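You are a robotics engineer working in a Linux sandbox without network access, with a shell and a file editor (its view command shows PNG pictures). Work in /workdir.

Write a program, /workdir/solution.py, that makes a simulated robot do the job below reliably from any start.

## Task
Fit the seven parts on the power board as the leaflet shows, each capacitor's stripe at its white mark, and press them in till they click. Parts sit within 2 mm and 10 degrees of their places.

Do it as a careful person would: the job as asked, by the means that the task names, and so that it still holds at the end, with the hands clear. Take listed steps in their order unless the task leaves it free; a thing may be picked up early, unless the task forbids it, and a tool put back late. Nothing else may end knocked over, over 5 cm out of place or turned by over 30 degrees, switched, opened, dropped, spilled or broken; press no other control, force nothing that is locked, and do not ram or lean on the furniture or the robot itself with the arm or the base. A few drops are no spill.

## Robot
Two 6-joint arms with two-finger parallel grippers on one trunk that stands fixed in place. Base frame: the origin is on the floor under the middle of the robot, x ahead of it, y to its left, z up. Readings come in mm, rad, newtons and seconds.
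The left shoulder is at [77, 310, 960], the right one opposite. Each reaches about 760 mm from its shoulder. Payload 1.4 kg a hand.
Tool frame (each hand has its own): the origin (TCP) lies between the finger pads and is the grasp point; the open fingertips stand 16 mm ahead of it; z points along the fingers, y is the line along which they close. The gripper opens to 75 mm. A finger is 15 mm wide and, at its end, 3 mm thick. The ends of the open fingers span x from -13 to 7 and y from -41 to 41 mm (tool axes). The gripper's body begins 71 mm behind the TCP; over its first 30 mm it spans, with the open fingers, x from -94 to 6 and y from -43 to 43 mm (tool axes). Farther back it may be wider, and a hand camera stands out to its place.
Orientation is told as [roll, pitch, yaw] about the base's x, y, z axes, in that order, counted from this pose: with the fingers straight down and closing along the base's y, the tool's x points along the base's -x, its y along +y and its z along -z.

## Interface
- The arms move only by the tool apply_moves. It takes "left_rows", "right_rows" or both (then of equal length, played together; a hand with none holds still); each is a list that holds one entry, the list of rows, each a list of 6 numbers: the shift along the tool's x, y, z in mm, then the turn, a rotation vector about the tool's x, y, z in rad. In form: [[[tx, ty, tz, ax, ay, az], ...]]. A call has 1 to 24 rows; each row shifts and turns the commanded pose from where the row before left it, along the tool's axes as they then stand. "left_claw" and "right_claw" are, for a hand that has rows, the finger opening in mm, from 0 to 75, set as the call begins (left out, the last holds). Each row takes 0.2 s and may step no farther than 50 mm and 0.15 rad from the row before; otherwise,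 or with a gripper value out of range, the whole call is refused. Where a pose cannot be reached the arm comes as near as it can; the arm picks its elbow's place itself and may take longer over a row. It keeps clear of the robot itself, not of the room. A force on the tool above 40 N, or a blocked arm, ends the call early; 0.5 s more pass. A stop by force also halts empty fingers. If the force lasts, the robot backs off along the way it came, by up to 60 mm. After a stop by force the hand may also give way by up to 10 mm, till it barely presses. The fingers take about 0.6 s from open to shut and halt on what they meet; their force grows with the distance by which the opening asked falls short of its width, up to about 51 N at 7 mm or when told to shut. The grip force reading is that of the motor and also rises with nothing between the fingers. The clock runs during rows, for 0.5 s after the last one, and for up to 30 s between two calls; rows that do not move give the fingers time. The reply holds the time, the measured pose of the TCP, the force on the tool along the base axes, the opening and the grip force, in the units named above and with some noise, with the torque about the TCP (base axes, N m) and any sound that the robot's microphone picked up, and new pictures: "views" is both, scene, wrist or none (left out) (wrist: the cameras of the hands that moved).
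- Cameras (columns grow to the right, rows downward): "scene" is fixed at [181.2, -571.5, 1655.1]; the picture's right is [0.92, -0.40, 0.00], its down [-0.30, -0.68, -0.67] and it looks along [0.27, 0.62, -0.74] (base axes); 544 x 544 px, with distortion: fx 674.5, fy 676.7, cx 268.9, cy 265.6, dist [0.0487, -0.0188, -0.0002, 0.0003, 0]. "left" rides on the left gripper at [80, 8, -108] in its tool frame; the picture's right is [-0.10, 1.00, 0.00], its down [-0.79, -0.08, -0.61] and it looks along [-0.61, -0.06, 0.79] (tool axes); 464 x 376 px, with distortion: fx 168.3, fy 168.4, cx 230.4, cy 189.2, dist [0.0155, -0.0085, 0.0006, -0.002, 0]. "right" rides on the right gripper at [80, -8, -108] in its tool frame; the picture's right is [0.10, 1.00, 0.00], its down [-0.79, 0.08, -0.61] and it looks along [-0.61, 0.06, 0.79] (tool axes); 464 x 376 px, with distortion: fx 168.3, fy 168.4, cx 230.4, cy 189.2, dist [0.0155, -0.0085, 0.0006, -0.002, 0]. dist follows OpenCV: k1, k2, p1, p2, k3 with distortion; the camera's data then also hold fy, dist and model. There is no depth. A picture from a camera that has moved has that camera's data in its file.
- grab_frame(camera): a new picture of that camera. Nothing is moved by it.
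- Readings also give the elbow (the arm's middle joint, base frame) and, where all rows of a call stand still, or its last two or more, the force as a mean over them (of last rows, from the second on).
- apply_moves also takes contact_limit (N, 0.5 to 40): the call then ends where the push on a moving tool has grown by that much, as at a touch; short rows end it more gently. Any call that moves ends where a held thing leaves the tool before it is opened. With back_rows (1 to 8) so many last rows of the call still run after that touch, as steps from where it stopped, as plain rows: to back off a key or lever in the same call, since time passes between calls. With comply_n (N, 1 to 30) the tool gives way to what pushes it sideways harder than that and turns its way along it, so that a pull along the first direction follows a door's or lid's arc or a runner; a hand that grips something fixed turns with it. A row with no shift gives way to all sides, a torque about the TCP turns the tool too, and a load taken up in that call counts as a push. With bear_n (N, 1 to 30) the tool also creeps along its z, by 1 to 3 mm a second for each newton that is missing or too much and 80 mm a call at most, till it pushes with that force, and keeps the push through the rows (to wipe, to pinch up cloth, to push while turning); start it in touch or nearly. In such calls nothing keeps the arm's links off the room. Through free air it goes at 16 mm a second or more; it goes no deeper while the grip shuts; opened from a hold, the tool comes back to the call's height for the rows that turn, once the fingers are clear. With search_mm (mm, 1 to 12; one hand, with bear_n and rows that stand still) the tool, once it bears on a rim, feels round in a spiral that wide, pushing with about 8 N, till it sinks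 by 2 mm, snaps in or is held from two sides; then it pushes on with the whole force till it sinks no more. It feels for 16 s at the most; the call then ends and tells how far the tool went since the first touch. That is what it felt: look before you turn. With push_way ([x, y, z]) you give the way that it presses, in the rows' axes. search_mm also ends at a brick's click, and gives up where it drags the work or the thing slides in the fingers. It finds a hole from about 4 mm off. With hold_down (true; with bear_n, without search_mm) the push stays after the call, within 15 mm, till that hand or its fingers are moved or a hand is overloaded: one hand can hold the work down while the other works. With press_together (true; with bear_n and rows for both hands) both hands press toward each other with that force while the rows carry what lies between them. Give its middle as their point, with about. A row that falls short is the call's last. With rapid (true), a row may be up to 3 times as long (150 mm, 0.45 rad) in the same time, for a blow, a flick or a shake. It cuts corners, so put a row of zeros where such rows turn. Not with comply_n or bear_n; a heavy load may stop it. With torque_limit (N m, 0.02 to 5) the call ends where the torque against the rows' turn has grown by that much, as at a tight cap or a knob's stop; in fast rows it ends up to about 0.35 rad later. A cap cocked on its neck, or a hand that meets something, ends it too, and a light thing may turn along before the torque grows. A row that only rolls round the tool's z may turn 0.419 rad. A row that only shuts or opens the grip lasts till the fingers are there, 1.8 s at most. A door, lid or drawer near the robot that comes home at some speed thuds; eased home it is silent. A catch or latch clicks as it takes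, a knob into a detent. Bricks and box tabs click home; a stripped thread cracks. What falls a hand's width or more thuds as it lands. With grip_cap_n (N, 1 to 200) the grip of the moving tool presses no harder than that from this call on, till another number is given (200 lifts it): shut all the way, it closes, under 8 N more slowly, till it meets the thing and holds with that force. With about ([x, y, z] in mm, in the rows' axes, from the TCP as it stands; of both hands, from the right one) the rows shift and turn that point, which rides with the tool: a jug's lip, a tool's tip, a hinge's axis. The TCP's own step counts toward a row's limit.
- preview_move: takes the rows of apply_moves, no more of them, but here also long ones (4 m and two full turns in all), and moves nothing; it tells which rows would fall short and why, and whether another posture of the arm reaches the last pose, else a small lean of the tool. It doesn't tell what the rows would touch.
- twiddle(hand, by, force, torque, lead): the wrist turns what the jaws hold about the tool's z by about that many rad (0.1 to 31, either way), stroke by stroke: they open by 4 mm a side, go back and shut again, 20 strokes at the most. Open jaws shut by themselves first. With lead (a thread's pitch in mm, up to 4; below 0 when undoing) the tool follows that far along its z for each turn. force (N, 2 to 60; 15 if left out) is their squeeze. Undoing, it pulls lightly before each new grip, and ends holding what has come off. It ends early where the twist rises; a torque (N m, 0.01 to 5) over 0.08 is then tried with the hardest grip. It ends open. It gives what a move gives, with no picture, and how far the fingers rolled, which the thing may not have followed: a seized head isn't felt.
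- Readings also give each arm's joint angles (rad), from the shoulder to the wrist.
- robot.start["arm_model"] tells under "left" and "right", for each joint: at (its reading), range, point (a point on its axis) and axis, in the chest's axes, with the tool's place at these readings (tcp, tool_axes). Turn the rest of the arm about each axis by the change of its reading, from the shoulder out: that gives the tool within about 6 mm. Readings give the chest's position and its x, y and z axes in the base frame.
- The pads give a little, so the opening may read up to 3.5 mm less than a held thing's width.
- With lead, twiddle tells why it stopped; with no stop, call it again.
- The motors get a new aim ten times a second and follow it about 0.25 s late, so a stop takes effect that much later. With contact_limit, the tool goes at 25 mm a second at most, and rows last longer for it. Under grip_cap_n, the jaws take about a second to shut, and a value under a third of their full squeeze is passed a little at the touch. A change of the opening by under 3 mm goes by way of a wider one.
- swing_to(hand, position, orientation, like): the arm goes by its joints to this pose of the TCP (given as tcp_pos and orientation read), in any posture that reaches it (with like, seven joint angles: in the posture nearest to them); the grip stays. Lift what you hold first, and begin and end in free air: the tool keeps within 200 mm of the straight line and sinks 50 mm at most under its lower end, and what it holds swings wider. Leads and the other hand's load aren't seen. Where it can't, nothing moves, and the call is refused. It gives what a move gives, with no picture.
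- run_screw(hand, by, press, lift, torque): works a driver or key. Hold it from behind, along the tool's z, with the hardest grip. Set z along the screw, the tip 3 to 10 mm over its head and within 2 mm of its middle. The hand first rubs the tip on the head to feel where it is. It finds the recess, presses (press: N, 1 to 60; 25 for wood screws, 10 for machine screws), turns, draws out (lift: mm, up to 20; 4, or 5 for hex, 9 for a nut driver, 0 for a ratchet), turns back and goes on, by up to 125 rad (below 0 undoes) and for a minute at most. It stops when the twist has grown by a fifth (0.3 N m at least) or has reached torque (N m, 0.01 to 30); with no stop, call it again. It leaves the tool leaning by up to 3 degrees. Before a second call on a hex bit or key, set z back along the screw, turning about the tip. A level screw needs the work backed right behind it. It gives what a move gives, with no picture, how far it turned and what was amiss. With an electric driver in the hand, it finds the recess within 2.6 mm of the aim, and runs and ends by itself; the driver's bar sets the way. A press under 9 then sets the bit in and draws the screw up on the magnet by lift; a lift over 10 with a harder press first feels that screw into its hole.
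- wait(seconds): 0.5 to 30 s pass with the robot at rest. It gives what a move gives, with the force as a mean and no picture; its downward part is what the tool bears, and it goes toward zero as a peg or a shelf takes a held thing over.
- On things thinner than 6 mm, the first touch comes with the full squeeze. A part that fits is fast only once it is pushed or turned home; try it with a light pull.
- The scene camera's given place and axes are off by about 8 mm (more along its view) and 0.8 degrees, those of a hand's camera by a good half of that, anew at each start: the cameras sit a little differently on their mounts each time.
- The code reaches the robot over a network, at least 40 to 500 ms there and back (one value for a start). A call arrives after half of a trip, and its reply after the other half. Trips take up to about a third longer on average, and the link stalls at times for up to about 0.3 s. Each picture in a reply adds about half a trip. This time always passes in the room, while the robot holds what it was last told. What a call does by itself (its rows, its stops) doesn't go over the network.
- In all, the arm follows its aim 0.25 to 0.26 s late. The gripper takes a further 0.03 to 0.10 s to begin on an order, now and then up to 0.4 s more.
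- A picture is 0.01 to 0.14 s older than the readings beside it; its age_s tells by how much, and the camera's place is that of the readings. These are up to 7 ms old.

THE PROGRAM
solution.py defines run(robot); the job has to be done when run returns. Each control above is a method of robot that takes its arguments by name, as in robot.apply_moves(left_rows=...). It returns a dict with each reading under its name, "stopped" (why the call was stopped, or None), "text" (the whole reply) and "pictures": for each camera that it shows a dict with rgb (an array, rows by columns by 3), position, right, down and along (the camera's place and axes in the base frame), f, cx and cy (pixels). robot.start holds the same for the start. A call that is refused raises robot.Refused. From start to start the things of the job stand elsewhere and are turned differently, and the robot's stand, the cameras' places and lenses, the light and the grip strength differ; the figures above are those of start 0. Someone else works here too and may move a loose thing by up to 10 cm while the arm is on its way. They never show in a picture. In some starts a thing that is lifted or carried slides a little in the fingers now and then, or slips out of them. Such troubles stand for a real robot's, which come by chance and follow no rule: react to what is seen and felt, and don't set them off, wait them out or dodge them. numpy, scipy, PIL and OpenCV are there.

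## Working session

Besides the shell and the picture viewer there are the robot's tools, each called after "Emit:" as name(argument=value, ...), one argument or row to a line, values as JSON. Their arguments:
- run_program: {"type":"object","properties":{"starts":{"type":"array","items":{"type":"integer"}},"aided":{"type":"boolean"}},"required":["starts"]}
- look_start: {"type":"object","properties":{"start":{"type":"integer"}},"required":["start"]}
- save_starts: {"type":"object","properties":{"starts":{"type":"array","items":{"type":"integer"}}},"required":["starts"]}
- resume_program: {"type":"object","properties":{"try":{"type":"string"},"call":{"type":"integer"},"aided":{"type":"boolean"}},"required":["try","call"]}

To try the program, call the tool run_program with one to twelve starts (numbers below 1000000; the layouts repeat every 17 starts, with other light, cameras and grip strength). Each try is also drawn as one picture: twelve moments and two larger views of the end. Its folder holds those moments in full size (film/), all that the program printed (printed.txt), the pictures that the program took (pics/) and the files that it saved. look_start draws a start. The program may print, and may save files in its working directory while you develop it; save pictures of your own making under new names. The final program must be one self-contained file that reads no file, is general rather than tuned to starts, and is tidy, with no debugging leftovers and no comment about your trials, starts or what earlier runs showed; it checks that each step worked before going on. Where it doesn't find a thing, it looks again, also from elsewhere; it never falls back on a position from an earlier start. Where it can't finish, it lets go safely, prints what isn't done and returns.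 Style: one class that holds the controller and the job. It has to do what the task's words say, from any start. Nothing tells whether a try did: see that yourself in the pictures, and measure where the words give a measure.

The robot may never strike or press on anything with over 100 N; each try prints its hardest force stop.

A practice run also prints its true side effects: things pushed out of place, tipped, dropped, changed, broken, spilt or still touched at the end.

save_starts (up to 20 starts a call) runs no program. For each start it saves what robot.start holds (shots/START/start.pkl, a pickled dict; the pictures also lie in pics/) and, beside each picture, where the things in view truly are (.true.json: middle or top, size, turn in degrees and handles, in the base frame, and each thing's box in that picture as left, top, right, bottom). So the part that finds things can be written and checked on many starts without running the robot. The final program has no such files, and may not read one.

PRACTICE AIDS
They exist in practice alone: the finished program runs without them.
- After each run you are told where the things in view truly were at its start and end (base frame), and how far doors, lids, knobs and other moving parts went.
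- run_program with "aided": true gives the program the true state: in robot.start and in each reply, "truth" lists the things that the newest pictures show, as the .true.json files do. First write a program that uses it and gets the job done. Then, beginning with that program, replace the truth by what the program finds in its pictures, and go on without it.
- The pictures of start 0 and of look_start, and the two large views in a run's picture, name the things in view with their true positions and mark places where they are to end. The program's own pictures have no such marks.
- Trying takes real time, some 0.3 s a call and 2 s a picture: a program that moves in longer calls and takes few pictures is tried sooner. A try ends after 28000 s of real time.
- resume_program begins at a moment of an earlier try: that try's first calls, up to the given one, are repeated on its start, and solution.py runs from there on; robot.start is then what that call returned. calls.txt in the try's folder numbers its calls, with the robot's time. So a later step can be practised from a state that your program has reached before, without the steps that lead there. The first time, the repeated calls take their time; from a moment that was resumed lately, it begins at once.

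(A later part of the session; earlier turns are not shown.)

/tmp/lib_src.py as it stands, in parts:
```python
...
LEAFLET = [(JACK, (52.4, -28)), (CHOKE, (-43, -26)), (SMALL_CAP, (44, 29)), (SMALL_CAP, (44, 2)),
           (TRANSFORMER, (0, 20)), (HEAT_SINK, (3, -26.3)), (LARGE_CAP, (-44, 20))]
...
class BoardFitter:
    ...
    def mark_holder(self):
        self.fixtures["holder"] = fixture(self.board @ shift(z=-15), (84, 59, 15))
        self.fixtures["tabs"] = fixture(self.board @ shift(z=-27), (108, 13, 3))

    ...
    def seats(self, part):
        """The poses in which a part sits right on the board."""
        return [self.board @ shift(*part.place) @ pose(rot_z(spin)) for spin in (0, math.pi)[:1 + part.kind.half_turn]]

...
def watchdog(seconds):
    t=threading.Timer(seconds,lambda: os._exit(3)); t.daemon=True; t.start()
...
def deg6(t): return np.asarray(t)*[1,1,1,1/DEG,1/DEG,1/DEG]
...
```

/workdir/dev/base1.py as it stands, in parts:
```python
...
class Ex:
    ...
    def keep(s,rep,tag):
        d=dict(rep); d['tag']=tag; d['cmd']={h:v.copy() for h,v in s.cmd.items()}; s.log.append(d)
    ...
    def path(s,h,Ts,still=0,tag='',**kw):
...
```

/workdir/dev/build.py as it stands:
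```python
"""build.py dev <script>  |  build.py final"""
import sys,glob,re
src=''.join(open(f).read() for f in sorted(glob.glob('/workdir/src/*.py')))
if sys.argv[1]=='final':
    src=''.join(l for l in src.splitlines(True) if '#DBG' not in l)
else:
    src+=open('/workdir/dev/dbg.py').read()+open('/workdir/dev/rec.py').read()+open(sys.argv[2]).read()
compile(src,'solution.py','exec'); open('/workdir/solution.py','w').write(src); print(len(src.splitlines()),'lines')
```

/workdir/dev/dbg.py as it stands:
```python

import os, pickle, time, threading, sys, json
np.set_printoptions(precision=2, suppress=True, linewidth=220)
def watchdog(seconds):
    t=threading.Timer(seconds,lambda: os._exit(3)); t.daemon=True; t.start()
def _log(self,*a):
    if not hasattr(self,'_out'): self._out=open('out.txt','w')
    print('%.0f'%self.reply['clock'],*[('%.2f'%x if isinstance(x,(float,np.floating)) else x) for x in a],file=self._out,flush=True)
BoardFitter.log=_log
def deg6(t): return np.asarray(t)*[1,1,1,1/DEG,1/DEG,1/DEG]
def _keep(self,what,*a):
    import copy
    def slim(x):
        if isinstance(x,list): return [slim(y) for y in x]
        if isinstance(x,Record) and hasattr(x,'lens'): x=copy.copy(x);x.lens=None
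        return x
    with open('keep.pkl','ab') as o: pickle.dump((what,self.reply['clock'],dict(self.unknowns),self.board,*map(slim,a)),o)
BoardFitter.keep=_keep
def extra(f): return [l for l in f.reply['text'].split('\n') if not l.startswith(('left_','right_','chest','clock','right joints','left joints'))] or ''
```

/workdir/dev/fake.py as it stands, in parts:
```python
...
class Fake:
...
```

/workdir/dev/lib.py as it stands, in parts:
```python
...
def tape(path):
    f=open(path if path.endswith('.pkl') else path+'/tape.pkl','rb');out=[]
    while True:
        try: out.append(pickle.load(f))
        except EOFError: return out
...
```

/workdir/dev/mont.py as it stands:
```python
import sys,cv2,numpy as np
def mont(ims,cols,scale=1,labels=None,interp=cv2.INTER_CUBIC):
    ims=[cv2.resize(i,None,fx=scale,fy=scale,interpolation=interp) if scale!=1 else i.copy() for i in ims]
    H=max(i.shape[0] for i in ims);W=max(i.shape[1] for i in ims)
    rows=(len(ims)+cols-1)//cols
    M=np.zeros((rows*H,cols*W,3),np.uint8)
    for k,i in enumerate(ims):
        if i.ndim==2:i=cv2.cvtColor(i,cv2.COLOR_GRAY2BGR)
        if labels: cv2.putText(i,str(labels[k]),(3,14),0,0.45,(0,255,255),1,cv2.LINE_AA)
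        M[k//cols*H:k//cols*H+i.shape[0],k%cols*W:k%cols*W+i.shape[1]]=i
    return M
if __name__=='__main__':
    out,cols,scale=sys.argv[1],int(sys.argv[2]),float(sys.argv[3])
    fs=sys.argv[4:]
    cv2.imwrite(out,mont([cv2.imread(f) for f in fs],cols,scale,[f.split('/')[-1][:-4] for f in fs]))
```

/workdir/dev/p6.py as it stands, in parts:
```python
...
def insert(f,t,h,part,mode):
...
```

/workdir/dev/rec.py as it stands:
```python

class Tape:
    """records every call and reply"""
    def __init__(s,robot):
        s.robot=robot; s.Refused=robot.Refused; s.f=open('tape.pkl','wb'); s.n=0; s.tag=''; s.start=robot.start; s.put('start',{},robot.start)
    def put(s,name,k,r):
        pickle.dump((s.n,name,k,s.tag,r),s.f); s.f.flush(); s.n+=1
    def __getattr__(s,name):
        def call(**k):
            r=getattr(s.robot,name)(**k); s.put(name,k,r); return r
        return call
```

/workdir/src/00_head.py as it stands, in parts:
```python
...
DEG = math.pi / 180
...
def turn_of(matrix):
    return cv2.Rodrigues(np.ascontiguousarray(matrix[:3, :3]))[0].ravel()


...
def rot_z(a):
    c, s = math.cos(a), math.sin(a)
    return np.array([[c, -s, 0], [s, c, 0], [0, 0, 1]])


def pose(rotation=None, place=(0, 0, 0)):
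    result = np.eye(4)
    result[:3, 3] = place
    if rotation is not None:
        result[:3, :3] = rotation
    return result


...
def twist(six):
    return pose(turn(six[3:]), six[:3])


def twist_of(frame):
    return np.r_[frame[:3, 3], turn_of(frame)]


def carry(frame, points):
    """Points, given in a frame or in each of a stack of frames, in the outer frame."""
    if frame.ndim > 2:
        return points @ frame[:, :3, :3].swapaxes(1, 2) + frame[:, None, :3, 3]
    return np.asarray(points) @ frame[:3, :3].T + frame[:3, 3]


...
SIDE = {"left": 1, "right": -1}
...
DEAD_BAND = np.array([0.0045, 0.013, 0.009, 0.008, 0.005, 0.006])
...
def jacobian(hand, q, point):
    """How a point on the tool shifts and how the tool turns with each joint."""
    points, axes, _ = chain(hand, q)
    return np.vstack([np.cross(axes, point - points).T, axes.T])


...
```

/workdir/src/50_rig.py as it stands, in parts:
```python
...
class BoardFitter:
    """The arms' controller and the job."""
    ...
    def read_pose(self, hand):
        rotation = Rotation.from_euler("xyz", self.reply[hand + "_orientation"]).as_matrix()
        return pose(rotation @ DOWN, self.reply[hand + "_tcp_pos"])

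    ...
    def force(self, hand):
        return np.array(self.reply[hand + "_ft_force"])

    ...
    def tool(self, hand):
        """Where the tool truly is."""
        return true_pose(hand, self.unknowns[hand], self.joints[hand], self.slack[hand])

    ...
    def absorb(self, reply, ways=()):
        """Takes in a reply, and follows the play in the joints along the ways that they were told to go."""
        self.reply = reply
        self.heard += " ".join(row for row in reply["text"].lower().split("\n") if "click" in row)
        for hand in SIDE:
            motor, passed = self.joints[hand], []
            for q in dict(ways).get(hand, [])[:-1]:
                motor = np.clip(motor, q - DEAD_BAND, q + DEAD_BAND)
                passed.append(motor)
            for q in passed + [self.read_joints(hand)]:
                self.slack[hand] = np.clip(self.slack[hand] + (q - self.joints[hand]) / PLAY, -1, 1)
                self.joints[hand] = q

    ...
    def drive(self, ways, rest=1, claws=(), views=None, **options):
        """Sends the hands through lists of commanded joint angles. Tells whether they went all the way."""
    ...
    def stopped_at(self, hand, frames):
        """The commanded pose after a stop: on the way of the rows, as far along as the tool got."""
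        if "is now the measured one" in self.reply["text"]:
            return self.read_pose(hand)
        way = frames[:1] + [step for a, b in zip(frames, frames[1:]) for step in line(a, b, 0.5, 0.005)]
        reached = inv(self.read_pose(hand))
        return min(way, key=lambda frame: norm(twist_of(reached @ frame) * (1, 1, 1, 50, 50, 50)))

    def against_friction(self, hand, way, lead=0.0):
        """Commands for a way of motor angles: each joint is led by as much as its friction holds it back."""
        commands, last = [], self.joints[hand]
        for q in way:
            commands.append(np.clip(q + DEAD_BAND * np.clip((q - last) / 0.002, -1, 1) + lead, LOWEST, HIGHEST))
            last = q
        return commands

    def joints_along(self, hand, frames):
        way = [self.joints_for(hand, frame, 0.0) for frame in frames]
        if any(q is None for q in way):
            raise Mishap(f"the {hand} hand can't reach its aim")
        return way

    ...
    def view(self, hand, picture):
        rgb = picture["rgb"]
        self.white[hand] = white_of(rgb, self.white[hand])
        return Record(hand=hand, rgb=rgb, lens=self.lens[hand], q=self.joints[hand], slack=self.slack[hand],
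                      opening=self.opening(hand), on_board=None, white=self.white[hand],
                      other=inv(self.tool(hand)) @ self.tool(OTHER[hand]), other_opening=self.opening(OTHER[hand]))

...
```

```bash
cd /workdir/runs; ls; grep -v "approach\|sight" 012_start16/out.txt | cut -c1-230 | head -80; head -5 012_start16/calls.txt; wc -l 012_start*/calls.txt
```

```text
002_start5
003_start0
004_start16
005_start8
006_start25
006_start42
006_start59
006_start8
007_start25
007_start42
007_start59
007_start8
008_start16
008_start33
008_start50
008_start67
008_start84
009_start25
009_start4
009_start42
009_start59
009_start76
009_start8
010_start102
010_start103
010_start104
010_start105
010_start106
010_start107
010_start108
010_start109
010_start110
010_start111
010_start112
010_start113
011_start114
011_start115
011_start116
011_start117
011_start118
011_start121
011_start128
012_start16
012_start200
012_start201
012_start26
012_start3
012_start33
5 leaflet 1.24 [706.01 -44.11 760.  ] -3.00
74 leaflet 1.68 [704. -18. 760.] 0.00
74 block 1.12 [ 413.63 -263.94  760.  ] -75.00
74 block 0.94 [555.52 201.39 760.  ] -85.00
106 ring choke [-6.05 -5.41 -2.69] 0 -84.00 [ 1.21 -1.16 94.86] [-1481]
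106 transformer [-4.35 -5.42 -3.1 ] 0 -84.00 [ -0.96   0.62 -84.78] [-10947, -10853]
106 !!! none heat sink
140 barrel jack [-7.45 -4.35 -3.16] 0 -76.00 [  1.22   1.07 -75.65] [-1021]
140 small capacitor [-8.2  -4.26 -1.68] 0 -76.00 [ -0.94  -0.51 -77.42] [-1463, -1248]
140 small capacitor [-6.71 -4.57 -1.2 ] 0 14.00 [-0.9   0.13 15.82] [-2088, -1853]
140 large capacitor [-7.98 -4.76 -2.9 ] 0 -166.00 [   0.85    0.67 -164.07] [-4481]
140 block 1.53 [ 415.85 -264.57  760.  ] -76.00
140 block 1.15 [555.52 201.39 760.  ] -85.00
140 ===== barrel jack (np.float64(3.872926357079389), 'right') 0.04
140 grasp [[ 1.  -0.   0. ]
 [-0.  -1.  -0. ]
 [ 0.   0.  -1. ]
 [-2.   0.  20.5]] 54.07
152 confirm barrel jack [ 0.07  1.63 -0.41 -0.98 -0.01 -0.46] miss 0.15 0.19 636 -1220.28
164 closed right 12.10 13.00 54.00 [0.7 1.1 1.9]
166 in hand barrel jack [-0.39 -0.27 -1.62 -0.02 -0.55  0.05] sd [0.74 0.18 1.04 0.66 1.34 0.62] miss 0.19 691 -745.29 []
172 in hand barrel jack [ 0.49  0.03  0.04 -0.1   2.71  0.21] sd [0.75 0.19 1.02 0.66 1.2  0.62] miss 0.14 684 -605.98 []
172 no observer
184 above [ 0.02  1.35 11.16  0.24  0.25 -0.11]
186 touch [ 0.76  0.47  1.7   0.22  0.16 -0.12] [-0.2 -0.2  4.6]
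204 SEARCH [ 0.59  0.67  0.53  2.64 -0.75 -0.13] [0.5 0.3 7.6] 12.10 ['the right tool went since the first touch: [0.0, -0.1, 0.0]']
205 rest [ 1.22  1.08  2.92  2.86 -0.92 -0.1 ] [0.6 1.1 0.3]
208 BEAR [ 2.75  3.6  -0.38  3.36 -1.54 -0.18] [-3.   0.4 17.5] 12.10 
211 up [-2.35 -1.06 16.13 -0.07 -0.21  0.32] [-1.5 -0.8  0.3] 
211 in hand barrel jack [ 0.3  -0.03 -0.7   0.04  0.55  0.12] sd [0.76 0.19 1.02 0.66 1.19 0.63] miss 0.11 687 -622.26 []
217 above [-0.05 -0.75  9.05 -0.2   0.06  0.06]
219 touch [ 0.3   0.34 -1.68 -0.03 -0.12  0.02] [0.8 0.8 4.2]
236 SEARCH [ 0.55  0.65 -2.71 -0.34  0.15 -0.35] [-5.4 -1.1  6.9] 12.10 ['the right tool went since the first touch: [0.1, 0.2, -0.1]']
237 rest [ 0.34  0.34 -0.91 -0.39  0.3  -0.32] [2.2 1.  1.8]
241 BEAR [ 0.41  1.1  -4.58 -0.04  0.33 -0.3 ] [-1.9  1.4 18.2] 12.10 
244 up [ 2.06 -0.8  12.44 -0.28 -0.03 -0.34] [-0.4 -0.6 -0.2] ['heard: pop']
244 in hand barrel jack [-0.17 -0.05 -0.12  0.01  2.22  0.12] sd [0.79 0.19 1.06 0.66 1.17 0.63] miss 0.13 680 -585.22 []
249 ===== ring choke (np.float64(2.7555961474171298), 'left') 0.19
249 grasp [[ 0.87  0.   -0.5 ]
 [-0.   -1.   -0.  ]
 [-0.5   0.   -0.87]
 [ 5.07  0.   23.28]] 126.37
257 confirm ring choke [ 1.66 -0.98  0.23  1.09  0.32 -0.02] miss 0.25 0.12 569 -1053.39
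268 closed left 12.60 10.00 49.90 [0.5 1.1 1.9]
271 !!! the fingers didn't find the ring choke
271 ===== small capacitor (np.float64(3.3890286529384768), 'right') 0.86
271 grasp [[ 0.37 -0.89 -0.26]
 [-0.92 -0.38  0.  ]
 [-0.1   0.24 -0.97]
 [ 1.1  -2.66 23.19]] 45.94
278 confirm small capacitor [ 2.57  1.47 -0.6   1.45  0.05 -0.02] miss 0.11 0.09 587 -1186.16
291 closed right 11.50 13.00 54.20 [ 0.9 -0.7 -0.4]
293 in hand small capacitor [-0.23 -0.27  0.54  1.46  2.83  5.11] sd [0.71 0.2  0.99 0.89 1.18 2.08] miss 0.11 650 -442.02 []
300 in hand small capacitor [ 0.37  0.05 -0.45 -0.82  0.1  -2.7 ] sd [0.77 0.25 1.11 1.02 1.62 2.49] miss 0.07 658 -500.22 []
312 in hand small capacitor [ 0.16  0.01 -0.17 -0.19  0.14 -0.48] sd [0.77 0.25 1.1  1.   1.59 2.43] miss 0.07 688 -498.86 [[-0.09  0.03  0.08]]
312 observer says [ 0.08 -0.22  0.12 -0.14 -0.03  0.51] slip in part [-0.07  0.09 -0.05]
315 above [ 0.08 -0.84  9.12 -0.01  0.06  0.4 ]
320 SEARCH [-0.93  1.74 -0.55  0.25  0.17  0.31] [ 1.   1.  -2.5] 11.50 ['the right tool went since the first touch: [1.6, 0.6, -4.1]', 'heard: snap', 'stopped in row 4 (right hand): it sank and bears again, or is held from two si
321 rest [-1.02  1.98 -0.38  0.3   0.19  0.24] [ 0.9  0.7 -1. ]
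325 BEAR [-1.26  2.51 -3.88  0.63  0.34  0.31] [-2.4 -1.5 16.6] 11.50 
328 up [-0.48 -0.11 16.31 -0.08  0.11  0.05] [-2.1 -0.5 -0.6] ['heard: pop']
328 in hand small capacitor [ 0.38  0.03 -0.38 -0.55  1.17 -1.23] sd [0.73 0.25 1.09 0.97 1.67 2.41] miss 0.09 670 -595.06 []
336 above [-1.15  0.38  8.8   0.17 -0.08  0.02]
354 SEARCH [-2.98  1.59  1.06  7.97  3.92  0.22] [-0.2  0.5  7. ] 11.50 ['the right tool went since the first touch: [-0.2, -1.1, -0.4]']
356 rest [-2.18  3.53  3.73  8.44  4.14  0.03] [-0.2 -0.5  1.4]
358 up [ 0.97 -0.28 15.89  0.05  0.15 -0.19] [-2.1 -0.9  1.6] 
358 in hand small capacitor [-0.26  0.02  0.36 -0.33  0.04  0.01] sd [0.75 0.24 1.12 0.97 1.71 2.31] miss 0.09 670 -574.93 []
364 ===== small capacitor (np.float64(3.2154531788358547), 'right') 1.05
364 grasp [[ 0.   -0.97 -0.26]
 [-1.    0.    0.  ]
 [ 0.    0.26 -0.97]
 [ 0.    0.53 22.03]] 50.13
375 confirm small capacitor [-0.3   1.58 -1.02  0.88  0.19  2.79] miss 0.13 0.11 628 -505.95
386 closed right 11.70 13.00 48.30 [ 0.5 -0.1  1. ]
388 in hand small capacitor [ 0.05 -0.14 -0.09  1.43 -1.85  5.29] sd [0.8  0.26 1.16 0.97 2.2  3.14] miss 0.04 709 -381.38 []
397 in hand small capacitor [-0.87 -0.14  0.8   0.86  2.66  3.75] sd [0.75 0.25 1.24 0.77 1.5  2.39] miss 0.08 712 -499.23 []
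397 no observer
412 above [ 0.22  0.03  9.63 -0.01  0.02 -0.13]
414 touch [-0.15  0.73  1.6   0.16  0.14 -0.15] [-0.5  0.3  4.9]
421 SEARCH [ 0.36  1.82 -1.73  2.77  1.    0.04] [ 1.8  0.5 -0.4] 11.70 ['the right tool went since the first touch: [0.4, -1.1, -4.2]', 'heard: snap', 'stopped in row 4 (right hand): it sank and bears again, or is held from two s
1 4.7 s apply_moves
2 8.3 s apply_moves
3 11.1 s apply_moves
4 16.5 s apply_moves
5 19.7 s apply_moves
  142 012_start16/calls.txt
  170 012_start200/calls.txt
  131 012_start201/calls.txt
  177 012_start26/calls.txt
   25 012_start3/calls.txt
  182 012_start33/calls.txt
  827 total
```

```bash
cd /workdir; cat > dev/t36.py <<'EOF'
exec(open('/workdir/dev/lib.py').read())
def keeps(run):
    f=open(run+'/keep.pkl','rb');out=[]
    while True:
        try: out.append(pickle.load(f))
        except EOFError: return out
for r in ('012_start16','012_start26','012_start33'):
    run='/workdir/runs/'+r;T=tape(run);clk={t[4]['clock']:t[0] for t in T}
    for k in keeps(run):
        if k[0]=='hand':
            h=k[4];rep=T[clk[k[1]]][4]
            print(r,clk[k[1]],'%.0f'%k[1],h,len(k[5]),k[8],np.round(rep[h+'_tcp_pos']),np.round(np.degrees(rep[h+'_orientation'])),rep[h+'_grip_width'])
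EOF
python3 dev/t36.py; tail -3 runs/012_start16/calls.txt; python3 - <<'EOF'
import pickle
f=open('/workdir/runs/012_start16/tape.pkl','rb')
for i in range(143):
    try: t=pickle.load(f)
    except EOFError: break
print(t[0],t[1],t[4]['clock'])
EOF
```

```text
012_start16 40 166 right 1 barrel jack [ 490. -242.  803.] [ -1.  -1. 103.] 12.1
012_start16 43 172 right 1 barrel jack [500. -96. 823.] [-1. -1. 89.] 12.1
012_start16 54 211 right 1 barrel jack [500. -95. 825.] [-2. -3. 90.] 12.1
012_start16 64 244 right 1 barrel jack [499. -97. 822.] [-1. -4. 89.] 12.1
012_start16 85 293 right 1 small capacitor [ 351. -277.  808.] [ -0. -17.  34.] 11.5
012_start16 88 300 right 1 small capacitor [556. -91. 831.] [  0. -20.  27.] 11.5
012_start16 90 312 right 2 small capacitor [556. -91. 830.] [  0. -20.  27.] 11.5
012_start16 97 328 right 1 small capacitor [557. -91. 829.] [  1. -20.  23.] 11.5
012_start16 105 358 right 1 small capacitor [556. -91. 829.] [  1. -21.  22.] 11.5
012_start16 116 388 right 1 small capacitor [ 392. -265.  808.] [ -1. -15. 108.] 11.7
012_start16 119 397 right 1 small capacitor [533. -90. 824.] [  1. -14.   4.] 11.7
012_start16 129 428 right 1 small capacitor [532. -90. 824.] [  1. -17.   8.] 11.7
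012_start16 140 463 right 1 small capacitor [530. -90. 817.] [  1. -17.  13.] 11.7
012_start26 44 171 left 1 ring choke [458. 200. 810.] [ -1. -30. -74.] 9.1
012_start26 47 177 left 1 ring choke [503.  -7. 833.] [ -0. -30. -89.] 9.1
012_start26 48 182 left 2 ring choke [503.  -7. 832.] [ -1. -30. -89.] 9.1
012_start26 59 201 left 1 ring choke [501.  -6. 830.] [ -1. -31. -88.] 9.1
012_start26 70 233 left 1 ring choke [502.  -6. 834.] [  0. -27. -89.] 9.1
012_start26 81 260 right 1 small capacitor [ 357. -173.  814.] [  3. -15.  -4.] 11.7
012_start26 84 266 right 1 small capacitor [553. -97. 830.] [  2. -16.  23.] 11.7
012_start26 86 278 right 2 small capacitor [553. -97. 830.] [  2. -16.  23.] 11.7
012_start26 94 295 right 1 small capacitor [555. -94. 813.] [  2. -18.  26.] 11.6
012_start26 102 325 right 1 small capacitor [556. -95. 811.] [  2. -19.  28.] 11.7
012_start26 113 351 right 1 small capacitor [ 395. -196.  801.] [  1. -17.  65.] 11.5
012_start26 116 357 right 1 small capacitor [526. -91. 824.] [  2. -19.  11.] 11.5
012_start26 118 375 right 2 small capacitor [524. -91. 821.] [  2. -18.  11.] 11.5
012_start26 128 407 right 1 small capacitor [530. -92. 808.] [  2. -21.   4.] 11.5
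012_start26 138 439 right 1 small capacitor [529. -92. 808.] [  3. -21.   4.] 11.6
012_start26 151 469 left 1 transformer [508. 215. 811.] [ -2. -42.  17.] 29.3
012_start26 154 475 left 1 transformer [546. -55. 835.] [ -2. -44.   3.] 29.3
012_start26 155 481 left 2 transformer [546. -55. 834.] [ -2. -44.   3.] 29.3
012_start26 166 515 left 1 transformer [542. -54. 826.] [ -3. -47.   2.] 29.3
012_start26 172 529 left 1 transformer [541. -53. 830.] [ -3. -48.   4.] 29.3
012_start33 41 163 left 1 ring choke [508. 200. 809.] [  2. -30. -89.] 9.0
012_start33 44 169 left 1 ring choke [506.  -6. 833.] [  5. -30. -95.] 9.0
012_start33 46 179 left 2 ring choke [505.  -6. 832.] [  4. -30. -95.] 9.0
012_start33 55 209 left 1 ring choke [507.  -4. 833.] [  5. -30. -95.] 9.0
012_start33 64 238 left 1 ring choke [506.  -4. 832.] [  5. -30. -95.] 9.0
012_start33 77 268 right 1 small capacitor [ 348. -281.  811.] [ -0. -16.  36.] 11.7
012_start33 80 275 right 1 small capacitor [553. -94. 833.] [  1. -19.  25.] 11.7
012_start33 81 282 right 2 small capacitor [552. -94. 832.] [  1. -19.  25.] 11.7
012_start33 92 316 right 1 small capacitor [552. -83. 830.] [  3. -19. -46.] 11.7
012_start33 102 351 right 1 small capacitor [562. -87. 816.] [  2. -20.  20.] 11.7
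012_start33 115 389 right 1 small capacitor [ 400. -278.  791.] [ -0. -12. 105.] 11.2
012_start33 119 400 right 1 small capacitor [ 508. -118.  806.] [ -6. -18. -32.] 11.2
012_start33 127 437 right 1 small capacitor [525. -81. 823.] [  3. -22. -41.] 11.3
012_start33 133 463 right 1 small capacitor [517. -91. 823.] [  1. -26.   9.] 11.2
012_start33 145 489 left 1 transformer [561. 204. 817.] [  3. -44.   1.] 29.0
012_start33 148 494 left 1 transformer [544. -54. 836.] [  1. -44.  -4.] 29.0
012_start33 149 499 left 2 transformer [544. -54. 836.] [  2. -44.  -4.] 29.0
012_start33 158 529 left 1 transformer [544. -53. 838.] [  3. -45.  -4.] 29.0
012_start33 169 561 left 1 transformer [546. -51. 835.] [  3. -45.  -4.] 29.1
140 463.2 s apply_moves
141 465.3 s apply_moves
142 467.3 s apply_moves
142 apply_moves 467.3
```

```bash
cd /workdir; sed -i 's/^TABLE_Z, BLOCK_Z, BOARD_Z = .*/TABLE_Z, BLOCK_Z, BOARD_Z = 760.0, 776.0, 790.0/' src/00_head.py
sed -i 's/if "click" in row)/if "heard" in row)/' src/50_rig.py
cat > dev/res.py <<'EOF'
def load_all(path):
    f=open(path,'rb');out=[]
    while True:
        try: out.append(pickle.load(f))
        except EOFError: return out
def restore(robot,tape_on=True):
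    st=int(os.getcwd().split('start')[-1].split('_')[0]);run='/workdir/runs/012_start%d'%st;T=load_all(run+'/tape.pkl')
    now=robot.start['clock'];call=min(T,key=lambda t:abs(t[4]['clock']-now))[0]
    f=BoardFitter(Record(start=T[0][4]))
    for n,name,k,tag,r in T[1:call+1]:
        F={}
        for h in SIDE:
            if h+'_rows' in k:
                F[h]=[f.command[h]]
                for w in k[h+'_rows'][0]: F[h].append(F[h][-1]@twist(np.array(w)))
                f.claw[h]=k[h+'_claw']
        if name!='grab_frame': f.absorb(r)
        if name=='swing_to': f.command[k['hand']]=f.read_pose(k['hand'])
        for h in F: f.command[h]=f.stopped_at(h,F[h]) if r.get('stopped') else F[h][-1]
        for h,p in r.get('pictures',{}).items():
            if h in SIDE: f.view(h,p)
    k=[k for k in load_all(run+'/keep.pkl') if k[0]=='hand' and k[1]<=T[call][4]['clock']][-1]
    f.unknowns,f.board,h=k[2],k[3],k[4];f.mark_holder()
    at=inv(f.board)@f.tool(h)@k[7];kind,place=min([s for s in LEAFLET if s[0].name==k[8]],key=lambda s:norm(s[1]-at[:2,3]))
    part=Record(kind=kind,place=place,pose=None);f.held[h]=Record(part=part,grip=k[7],grasp=k[9])
    f.robot=Tape(robot);f.absorb(robot.start);f.calibrate=lambda:None;f.heard=''
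    f.log('restored',call,now,T[call][4]['clock'],h,kind.name,place,f.reply[h+'_tcp_pos'],T[call][4][h+'_tcp_pos'])
    return f,h,min(f.seats(part),key=lambda s:norm(turn_of(inv(s)@f.tool(h)@k[7])))
STIFF=np.array([80,80,80,10,10,10.])*1e3
EOF
cat > dev/p7.py <<'EOF'
exec(open('/workdir/dev/res.py').read())
def run(robot):
    watchdog(900)
    f,h,seat=restore(robot);held=f.held[h];g=np.random.default_rng(0)
    def where(): return deg6(twist_of(inv(seat)@f.tool(h)@held.grip))
    def Q(x,y,z,yaw=0): return f.joints_along(h,[seat@pose(rot_z(yaw*DEG),(x,y,z))@inv(held.grip)])[0]
    # degauss in free air
    for n in range(15):
        x,y,z=g.uniform(-4,4),g.uniform(-4,4),g.uniform(22,28);q=Q(x,y,z);mode=n%3
        if mode==0: way=[q+DEAD_BAND*a*(-1)**k for k,a in enumerate(np.linspace(3,0.8,20))]+[q]
        elif mode==1: way=[q+DEAD_BAND*a*(-1)**k for k,a in enumerate(np.linspace(2,0.5,10)) for _ in range(2)]+[q]
        else: way=[q+DEAD_BAND*a*(-1)**k for k,a in enumerate(np.linspace(3,0.5,9))]+[q]
        f.drive({h:way},0);f.log('degauss',mode,where()-(x,y,z,0,0,0),np.round((f.joints[h]-q)*1e3,1))
    # contact, off the holes
    x,y=0,4
    f.drive({h:f.against_friction(h,[Q(x,y,z) for z in (20,16,12,9)])},1);f.log('above',where())
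    J=jacobian(h,f.joints[h],carry(seat,(0,0,0)))[:3]
    C=J@np.diag(1/STIFF)@J.T;f.log('compliance',seat[:3,:3].T@C@seat[:3,:3])
    lead=DEAD_BAND*np.sign(Q(x,y,0)-Q(x,y,9))*(abs(Q(x,y,0)-Q(x,y,9))>.004)
    q0=Q(x,y,9)
    for z in np.arange(8,-7,-1.5):
        f.drive({h:[Q(x,y,z)+lead]},0);f.log('down',z,where(),seat[:3,:3].T@f.force(h),np.round((Q(x,y,z)+lead-f.joints[h])*1e3,1))
    base=f.joints[h].copy()
    for N in (3.,5.):
        for d in ((1,0),(-1,0),(0,1),(0,-1)):
            base=f.joints[h].copy();w0=where()
            for F in (0,.6,1.2,1.8,2.4,3,4,5):
                cmd=base+J.T@(seat[:3,:3]@(d[0]*F,d[1]*F,-N))/STIFF
                f.drive({h:[cmd]},0);f.log('slide',N,d,F,where()-w0,seat[:3,:3].T@f.force(h),np.round((f.joints[h]-base)*1e3,1),f.heard)
                if norm((where()-w0)[:2])>3: break
    f.drive({h:f.against_friction(h,[Q(0,0,z) for z in (8,12,16)])},1)
EOF
python3 dev/build.py dev dev/p7.py
cat > dev/fake2.py <<'EOF'
import sys,os,pickle; sys.path.insert(0,'/workdir')
src=open('/workdir/dev/fake.py').read().split('BOARD=')[0];exec(src)
st,call=int(sys.argv[1]),int(sys.argv[2]);fl=open('/workdir/runs/012_start%d/tape.pkl'%st,'rb')
for i in range(call+1): t=pickle.load(fl)
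f=Fake(st);first=f.start;f.start=dict(t[4]);f.start['pictures']=first['pictures']
f.T={h:S.pose(Rot.from_euler('xyz',f.start[h+'_orientation']).as_matrix()@S.DOWN,f.start[h+'_tcp_pos']) for h in S.SIDE}
os.makedirs(f'/tmp/f/start{st}',exist_ok=True);os.chdir(f'/tmp/f/start{st}');S.run(f);print(f.n,'calls',f.rows,'rows',f.pics,'pics')
EOF
OMP_NUM_THREADS=1 timeout 100 python3 dev/fake2.py 16 43; head -30 /tmp/f/start16/out.txt
```

```text
1772 lines
44 calls 332 rows 0 pics
172 restored 43 171.70 171.70 right barrel jack (52.4, -28) [500.0, -95.5, 823.0] [500.0, -95.5, 823.0]
7 degauss 0 [-1.69  1.67  5.09  0.34  0.43  0.24] [ -6.4  -5.3 -12.7   8.4   5.1   5.4]
12 degauss 1 [ 0.97  2.9   5.29  0.32  0.5  -0.05] [ -6.4  -4.4 -14.6   9.3   5.1   5.3]
15 degauss 2 [ 0.93  2.94  5.38  0.34  0.51 -0.05] [ -6.4  -4.7 -13.9   9.    5.2   5.3]
22 degauss 0 [ 0.87  3.01  5.54  0.36  0.52 -0.05] [ -6.4  -4.8 -13.7   8.9   5.2   5.3]
26 degauss 1 [ 0.96  2.88  5.14  0.32  0.5  -0.05] [ -6.5  -5.2 -12.8   8.4   5.2   5.4]
30 degauss 2 [ 0.93  2.95  5.42  0.34  0.51 -0.05] [ -6.4  -4.4 -14.4   9.2   5.1   5.3]
36 degauss 0 [ 0.88  3.01  5.55  0.36  0.52 -0.05] [ -6.4  -5.  -13.3   8.7   5.1   5.3]
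41 degauss 1 [ 0.96  2.9   5.25  0.32  0.5  -0.05] [ -6.4  -4.6 -14.1   9.1   5.1   5.3]
44 degauss 2 [ 0.95  2.92  5.36  0.34  0.51 -0.05] [ -6.5  -4.9 -13.5   8.7   5.2   5.4]
51 degauss 0 [ 0.91  2.98  5.53  0.36  0.52 -0.05] [ -6.4  -4.7 -13.8   8.9   5.2   5.4]
56 degauss 1 [ 0.93  2.91  5.17  0.32  0.5  -0.05] [ -6.4  -5.1 -13.1   8.6   5.2   5.4]
59 degauss 2 [ 0.92  2.95  5.36  0.34  0.51 -0.05] [ -6.4  -4.9 -13.4   8.7   5.2   5.4]
66 degauss 0 [ 0.92  2.98  5.61  0.36  0.52 -0.05] [ -6.4  -4.4 -14.5   9.2   5.2   5.4]
71 degauss 1 [ 0.95  2.9   5.17  0.31  0.49 -0.05] [ -6.4  -4.8 -13.7   8.8   5.1   5.3]
74 degauss 2 [ 0.92  2.95  5.36  0.34  0.51 -0.05] [ -6.4  -5.1 -13.2   8.6   5.2   5.4]
76 above [ 1.93  4.86  6.66 -0.31  0.15 -0.05]
76 compliance [[ 7.24 -0.97 -0.05]
 [-0.97  8.34  1.4 ]
 [-0.05  1.4   3.39]]
77 down 8.00 [ 2.02  4.73  5.19 -0.36  0.13 -0.05] [ 0.4 -0.1  0.4] [ 6.1  5.3 12.9 -8.6 -5.1 -5.1]
78 down 6.50 [ 2.03  4.72  3.69 -0.36  0.13 -0.05] [ 0.4 -0.1  0.4] [ 6.2  5.4 12.8 -8.5 -5.1 -5.1]
78 down 5.00 [ 2.05  4.72  2.2  -0.36  0.13 -0.06] [ 0.4 -0.1  0.4] [ 6.2  5.4 12.7 -8.5 -5.1 -5.1]
79 down 3.50 [ 2.06  4.71  0.7  -0.36  0.13 -0.06] [ 0.4 -0.1  0.4] [ 6.2  5.5 12.6 -8.4 -5.1 -5.1]
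80 down 2.00 [ 2.08  4.7  -0.8  -0.36  0.13 -0.06] [ 0.4 -0.1  0.4] [ 6.2  5.5 12.5 -8.4 -5.1 -5.1]
81 down 0.50 [ 2.1   4.69 -2.29 -0.36  0.13 -0.06] [ 0.4 -0.1  0.4] [ 6.2  5.6 12.4 -8.4 -5.1 -5.1]
82 down -1.00 [ 2.11  4.68 -3.79 -0.36  0.13 -0.06] [ 0.4 -0.1  0.4] [ 6.3  5.6 12.3 -8.3 -5.1 -5.1]
83 down -2.50 [ 2.14  4.67 -5.29 -0.36  0.13 -0.07] [ 0.4 -0.1  0.4] [ 6.3  5.7 12.3 -8.3 -5.1 -5.1]
84 down -4.00 [ 2.16  4.66 -6.78 -0.36  0.13 -0.07] [ 0.4 -0.1  0.4] [ 6.3  5.7 12.2 -8.2 -5.1 -5. ]
85 down -5.50 [ 2.18  4.66 -8.28 -0.36  0.13 -0.07] [ 0.4 -0.1  0.4] [ 6.4  5.8 12.1 -8.2 -5.1 -5. ]
```

Emit:
resume_program(
  try="012_start16",
  call=43,
  aided=true,
)

```text
start 16: the program ran to its end; ended at 298 s after 74 calls; force stops 0; side effects: pw jack is still touched; picture: runs/013_start16/film.png
truly, at the start (base frame, mm): barrel jack middle [494.0, -244.0, 779.0], turned -76.0 degrees; ring choke middle [507.0, 200.0, 786.0], turned -84.0 degrees; small capacitor middle [351.0, -279.0, 785.0], turned -76.0 degrees; small capacitor middle [394.0, -268.0, 785.0], turned 14.0 degrees; transformer middle [562.0, 205.0, 786.0], turned -84.0 degrees; heat sink middle [621.0, 211.0, 788.0], turned -84.0 degrees; large capacitor middle [443.0, -256.0, 790.0], turned -166.0 degrees; right parts block middle [423.0, -261.0, 768.0], turned -76.0 degrees; left parts block middle [562.0, 205.0, 768.0], turned -84.0 degrees
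truly, at the end (base frame, mm): barrel jack middle [500.0, -105.0, 811.0], turned -90.0 degrees; ring choke middle [507.0, 200.0, 786.0], turned -84.0 degrees; small capacitor middle [351.0, -279.0, 785.0], turned -76.0 degrees; small capacitor middle [394.0, -268.0, 785.0], turned 14.0 degrees; transformer middle [562.0, 205.0, 786.0], turned -84.0 degrees; large capacitor middle [443.0, -256.0, 790.0], turned -166.0 degrees; right parts block middle [423.0, -261.0, 768.0], turned -76.0 degrees; power board leaflet middle [793.0, -14.0, 893.0], turned -89.0 degrees; left parts block middle [562.0, 205.0, 768.0], turned -84.0 degrees
```

```bash
cd /workdir; cat runs/013_start16/out.txt | cut -c1-200
```

```text
166 restored 40 166.50 165.80 right barrel jack (52.4, -28) [500.0, -95.6, 824.8] [490.5, -241.6, 802.6]
172 degauss 0 [-37.7   18.12 -12.2    1.17   0.8   -2.01] [  43.3  344.3 -634.4  265.1    2.3  -78.3]
177 degauss 1 [-1.14 -1.83 -2.27 -0.4  -0.13  0.13] [-1.4  6.2 -2.6  3.3  1.1 -0.9]
180 degauss 2 [ 0.63  0.37  0.68  0.14  0.05 -0.13] [ 3.2 -4.9  4.4 -3.6 -1.3 -1. ]
187 degauss 0 [-0.78 -0.92 -1.98 -0.24 -0.23  0.08] [-0.7  8.6 -5.9  3.8 -0.7 -1.5]
192 degauss 1 [ 0.69 -1.01  1.21 -0.26 -0.13 -0.23] [ 0.1  0.4 -6.3 10.2  0.  -3.7]
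196 degauss 2 [-0.93  0.83  1.32  0.15  0.15  0.14] [-0.2  0.9 -6.6  2.1  1.2  3.2]
203 degauss 0 [ 0.49  2.12  3.33  0.55  0.21 -0.03] [-1.4 -9.3  2.  -4.2 -2.2  1.8]
208 degauss 1 [ 0.12 -0.33  2.03  0.33  0.13 -0.  ] [  0.7 -13.9  17.9 -10.6  -0.4  -1.1]
211 degauss 2 [ 0.31 -1.56 -1.68 -0.07 -0.03 -0.08] [  2.7  -6.2  18.4 -11.2   0.2  -2.7]
218 degauss 0 [-1.32  1.19  0.87  0.42  0.04 -0.16] [ 2.1  0.7 -3.6 -3.4 -2.9 -4.4]
223 degauss 1 [-0.14 -1.99 -2.18 -0.32 -0.22 -0.16] [ 1.8  2.8  4.2 -0.4 -0.8 -5.5]
226 degauss 2 [ 0.38 -2.77 -2.42 -0.54 -0.32  0.12] [ 0.6  2.6  6.   2.4 -0.2  0.7]
234 degauss 0 [-1.4   2.79  5.33  0.61  0.27 -0.3 ] [  2.6   0.8 -23.6  10.8  -1.   -5.6]
238 degauss 1 [ 0.67 -4.04 -6.67 -0.71 -0.45 -0.  ] [  3.3   3.7  21.  -10.3  -0.6  -3.3]
242 degauss 2 [-0.76 -2.04 -2.09 -0.53 -0.32  0.15] [ 0.5  9.6 -8.8 10.1 -0.4 -0.5]
244 above [-0.93  2.73 10.19 -0.06 -0.06 -0.05]
244 compliance [[ 7.42 -1.03  0.24]
 [-1.03  8.33  1.35]
 [ 0.24  1.35  3.48]]
245 down 8.00 [-0.61  2.16  8.86 -0.17 -0.12 -0.06] [ 0.  -0.7  0.1] [ -3.   15.9   6.6 -11.7   0.4   3.9]
246 down 6.50 [-0.93  2.54  7.23 -0.05 -0.02 -0.06] [-0.2  0.8  0.3] [-2.9 17.1  4.  -7.7 -0.2  4. ]
247 down 5.00 [-0.81  2.55  5.87 -0.14 -0.1  -0.08] [-0.2 -0.1  0.3] [ -2.9  13.8  10.7 -13.2   0.4   4.3]
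248 down 3.50 [-0.93  2.59  4.46 -0.04 -0.02 -0.09] [1.1 0.4 0.4] [-2.9 17.   5.2 -8.7 -0.1  4.5]
249 down 2.00 [-1.09  2.89  4.23 -0.02 -0.   -0.1 ] [0.4 0.1 0.6] [ -2.8  16.5  11.2 -13.8  -0.1   4.6]
250 down 0.50 [-1.35  3.24  3.64  0.04  0.05 -0.09] [ 0.  -0.4  0.4] [ -2.9  17.   14.1 -15.8  -0.4   4.4]
251 down -1.00 [-1.21  2.99  2.    0.03  0.04 -0.06] [0.2 1.  1.9] [ -2.9  18.7  10.2 -13.7  -0.4   3.9]
252 down -2.50 [-1.31  3.11  1.63  0.04  0.05 -0.02] [-0.   0.3  4.5] [ -2.9  19.1  14.  -17.8  -0.4   3.2]
253 down -4.00 [-1.35  3.2   1.54  0.04  0.05 -0.03] [-0.7 -0.1  4.9] [ -2.9  19.8  18.2 -22.8  -0.4   3.5]
254 down -5.50 [-1.35  3.2   1.54  0.04  0.05 -0.03] [-0.2  0.9  5.2] [ -2.9  21.3  21.4 -27.4  -0.4   3.5]
255 slide 3.00 (1, 0) 0 [-1.21 -0.89  0.32 -0.01  0.03  0.08] [-0.1 -0.2  3.6] [ 4.9 -2.3  2.2 -0.4  0.8 -1.9] 
256 slide 3.00 (1, 0) 0.60 [-1.29 -0.4   0.61 -0.   -0.04  0.11] [-2.11  1.39  2.7 ] [ 3.3  1.4 -5.   4.1 -0.9 -1.2] 
257 slide 3.00 (1, 0) 1.20 [-0.55 -1.64  0.03 -0.12 -0.17  0.08] [ 0.6 -1.1  2.1] [ 0.3 -3.3  5.1  0.5 -2.2 -2.2] 
258 slide 3.00 (1, 0) 1.80 [-0.53 -0.59  0.32  0.07 -0.26  0.12] [-2.21  1.59  5.7 ] [-0.4 -0.8  0.5  1.2 -5.4 -1.5] 
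259 slide 3.00 (1, 0) 2.40 [ 2.4  -1.45  0.23 -0.1  -0.88  0.02] [-1.41  1.89  3.8 ] [ -2.6  -0.6   2.6   7.  -13.4  -2.1] 
260 slide 3.00 (1, 0) 3 [ 7.46 -3.94  0.62 -0.53 -2.13  0.03] [ 0.5 -0.8  0.1] [ -3.3  -1.7   7.4  20.4 -28.8  -1.2] 
261 slide 3.00 (-1, 0) 0 [-0.57  0.48 -0.62  0.17  0.23 -0.06] [-0.3  0.9  3.5] [ 3.  -2.7  5.9 -8.3  2.8 -1. ] 
262 slide 3.00 (-1, 0) 0.60 [-0.82  0.49 -0.63  0.25  0.36 -0.13] [-1.2   0.49  3.7 ] [  5.1  -5.3  10.5 -12.6   4.9  -2.1] 
263 slide 3.00 (-1, 0) 1.20 [-1.24  0.75 -0.47  0.27  0.38 -0.08] [ 0.41 -1.3   1.4 ] [  6.6  -3.4   6.8 -10.8   4.9  -1.5] 
264 slide 3.00 (-1, 0) 1.80 [-3.09  0.72 -0.56  0.27  0.86 -0.09] [-1.11  2.1   2.5 ] [  7.1  -5.2   8.1 -14.9  12.6  -2.2] 
265 slide 3.00 (0, 1) 0 [ 0.34 -0.27  0.16 -0.11 -0.13  0.08] [ 0.1 -0.5  2.5] [-1.7  1.8 -3.   4.4 -1.5  1.7] 
266 slide 3.00 (0, 1) 0.60 [ 0.16  0.13  0.19  0.04 -0.08  0.03] [-0.81  1.5   4.3 ] [-2.5  0.1 -0.7  0.7 -2.2  0.5] 
267 slide 3.00 (0, 1) 1.20 [-0.27  1.29  0.21  0.27 -0.01  0.1 ] [-0.4  0.5  4. ] [-1.9  0.9 -2.3 -2.5 -3.4  2. ] 
268 slide 3.00 (0, 1) 1.80 [-0.63  2.36  0.1   0.53  0.07  0.11] [-1.11  1.2   4.1 ] [-2.1  0.3 -1.1 -7.9 -5.   2.3] 
269 slide 3.00 (0, 1) 2.40 [-1.3   3.48  0.41  0.81  0.18  0.1 ] [-1.51  1.39  5.2 ] [ -5.5  -0.3  -1.7 -11.9  -5.8   1.7] 
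270 slide 3.00 (0, -1) 0 [ 0.5  -0.96 -0.29 -0.11 -0.02 -0.04] [-0.31  1.3   2.8 ] [ 2.6 -3.3  7.6 -2.5  1.  -0.6] 
271 slide 3.00 (0, -1) 0.60 [ 0.87 -1.52 -0.61 -0.26 -0.11 -0.09] [ 0.21 -1.9   1.7 ] [ 3.6 -1.5  6.3  0.6  0.8 -1.7] 
272 slide 3.00 (0, -1) 1.20 [ 0.82 -2.41 -0.51 -0.46 -0.05 -0.12] [-0.4  0.6  2.4] [ 4.  -2.2  6.8  3.2  4.5 -2.2] 
273 slide 3.00 (0, -1) 1.80 [ 1.54 -4.75 -0.18 -1.02 -0.17 -0.2 ] [-0.3  0.7  2.4] [ 5.2 -1.8  5.4 13.9  7.8 -3.5] 
274 slide 5.00 (1, 0) 0 [-1.02  0.93 -0.26  0.04  0.14  0.09] [-1.21  1.99  5.3 ] [-3.6  5.6 -8.8  2.1  1.7  1.6] 
275 slide 5.00 (1, 0) 0.60 [-0.59  0.71 -0.26  0.02  0.05  0.16] [-0.71  2.1   4.1 ] [-3.3  4.6 -6.9  2.2  0.   3.3] 
276 slide 5.00 (1, 0) 1.20 [-0.12  0.56 -0.61  0.22 -0.    0.01] [-1.4   1.09  4.9 ] [-4.7 -1.8  5.3 -7.3 -3.4 -0.2] 
277 slide 5.00 (1, 0) 1.80 [ 0.65  0.05 -0.57  0.1  -0.21  0.12] [-1.1  0.6  3.3] [-5.  -1.4  5.3 -4.  -5.8  2.1] 
278 slide 5.00 (1, 0) 2.40 [ 1.75 -0.74 -0.54 -0.01 -0.49  0.05] [-0.2  0.7  3.4] [-5.4 -1.8  6.9 -0.9 -9.1  0.5] 
279 slide 5.00 (1, 0) 3 [ 2.4  -0.82 -0.27 -0.06 -0.71  0.07] [-1.2  -0.71  3.8 ] [ -5.6  -0.1   3.9   3.2 -12.    0.7] 
280 slide 5.00 (1, 0) 4 [11.23 -4.03  0.01 -0.88 -2.29 -0.22] [-2.7   0.59  4.6 ] [-12.2  -0.3   9.8  23.8 -29.1   1.7] 
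282 slide 5.00 (-1, 0) 0 [-0.55 -0.28 -0.5  -0.15  0.17 -0.08] [ 1.81 -3.29  3.3 ] [ 3.2  2.8 -3.   1.7  5.5 -1.3] 
283 slide 5.00 (-1, 0) 0.60 [-0.74  0.21 -0.62 -0.04  0.22 -0.12] [ 1.51 -2.09  2.8 ] [ 5.   2.8 -2.8 -0.7  5.4 -2. ] 
284 slide 5.00 (-1, 0) 1.20 [-1.48  0.37 -0.18 -0.03  0.33 -0.07] [ 1.2  -0.79  3.6 ] [ 6.7  3.3 -5.9  0.8  7.1 -1.7] 
285 slide 5.00 (-1, 0) 1.80 [-2.32  0.87 -0.17  0.08  0.55 -0.07] [-0.71  2.1   6.3 ] [ 6.8  2.6 -5.7 -2.4  9.5 -1.7] 
286 slide 5.00 (-1, 0) 2.40 [-2.86  0.55 -0.8   0.06  0.77 -0.07] [0.7 0.2 6.4] [ 6.8  0.3 -0.4 -7.4 12.9 -1.6] 
287 slide 5.00 (-1, 0) 3 [-4.    0.79 -0.56  0.1   0.84 -0.07] [0.7 0.1 6.4] [ 8.3  3.3 -6.5 -4.8 13.8 -3.1] 
288 slide 5.00 (0, 1) 0 [ 0.1   0.12  0.18 -0.   -0.08 -0.  ] [-2.31  2.59  8.3 ] [-1.8  1.7 -3.3  2.6 -1.7 -0.3] 
289 slide 5.00 (0, 1) 0.60 [ 0.27  0.18 -0.06  0.07 -0.09  0.07] [-0.   0.7  5.8] [-1.4 -0.9  1.7 -1.6 -2.8  1.5] 
290 slide 5.00 (0, 1) 1.20 [ 0.42  0.25 -0.23  0.11 -0.13  0.12] [-0.3 -0.7  6.5] [-2.3 -1.4  3.4 -3.1 -4.1  2.4] 
291 slide 5.00 (0, 1) 1.80 [ 0.6   0.74 -0.21  0.31 -0.17  0.03] [ 0.81 -2.1   2.9 ] [-2.3 -3.2  6.3 -7.  -7.   0.5] 
292 slide 5.00 (0, 1) 2.40 [ 0.39  1.97  0.33  0.54 -0.17  0.1 ] [ 0.21 -1.9   4.  ] [-1.6 -2.5  2.9 -7.9 -9.1  2. ] 
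293 slide 5.00 (0, 1) 3 [-0.26  3.31  0.15  0.84 -0.06  0.1 ] [ 0.6 -0.2  4.4] [ -3.3  -1.7   1.9 -12.9  -9.9   1.9] 
294 slide 5.00 (0, -1) 0 [-0.61 -0.4  -0.08  0.03  0.3  -0.04] [-2.02  3.49  5.6 ] [ 1.6 -5.3  8.5 -6.7  6.  -0.7] 
295 slide 5.00 (0, -1) 0.60 [-0.13 -1.23 -0.35 -0.09  0.24 -0.07] [-1.5   0.89  3.7 ] [ 3.  -7.2 13.5 -7.6  6.2 -1.1] 
296 slide 5.00 (0, -1) 1.20 [-0.02 -1.75 -0.24 -0.19  0.15 -0.13] [-1.11  1.6   4.1 ] [ 3.8 -6.  11.6 -4.   5.5 -3. ] 
297 slide 5.00 (0, -1) 1.80 [ 0.05 -3.2  -0.07 -0.57  0.15 -0.2 ] [0.7 0.6 3. ] [ 3.8 -4.7  9.   3.3  9.1 -4.1] 
```

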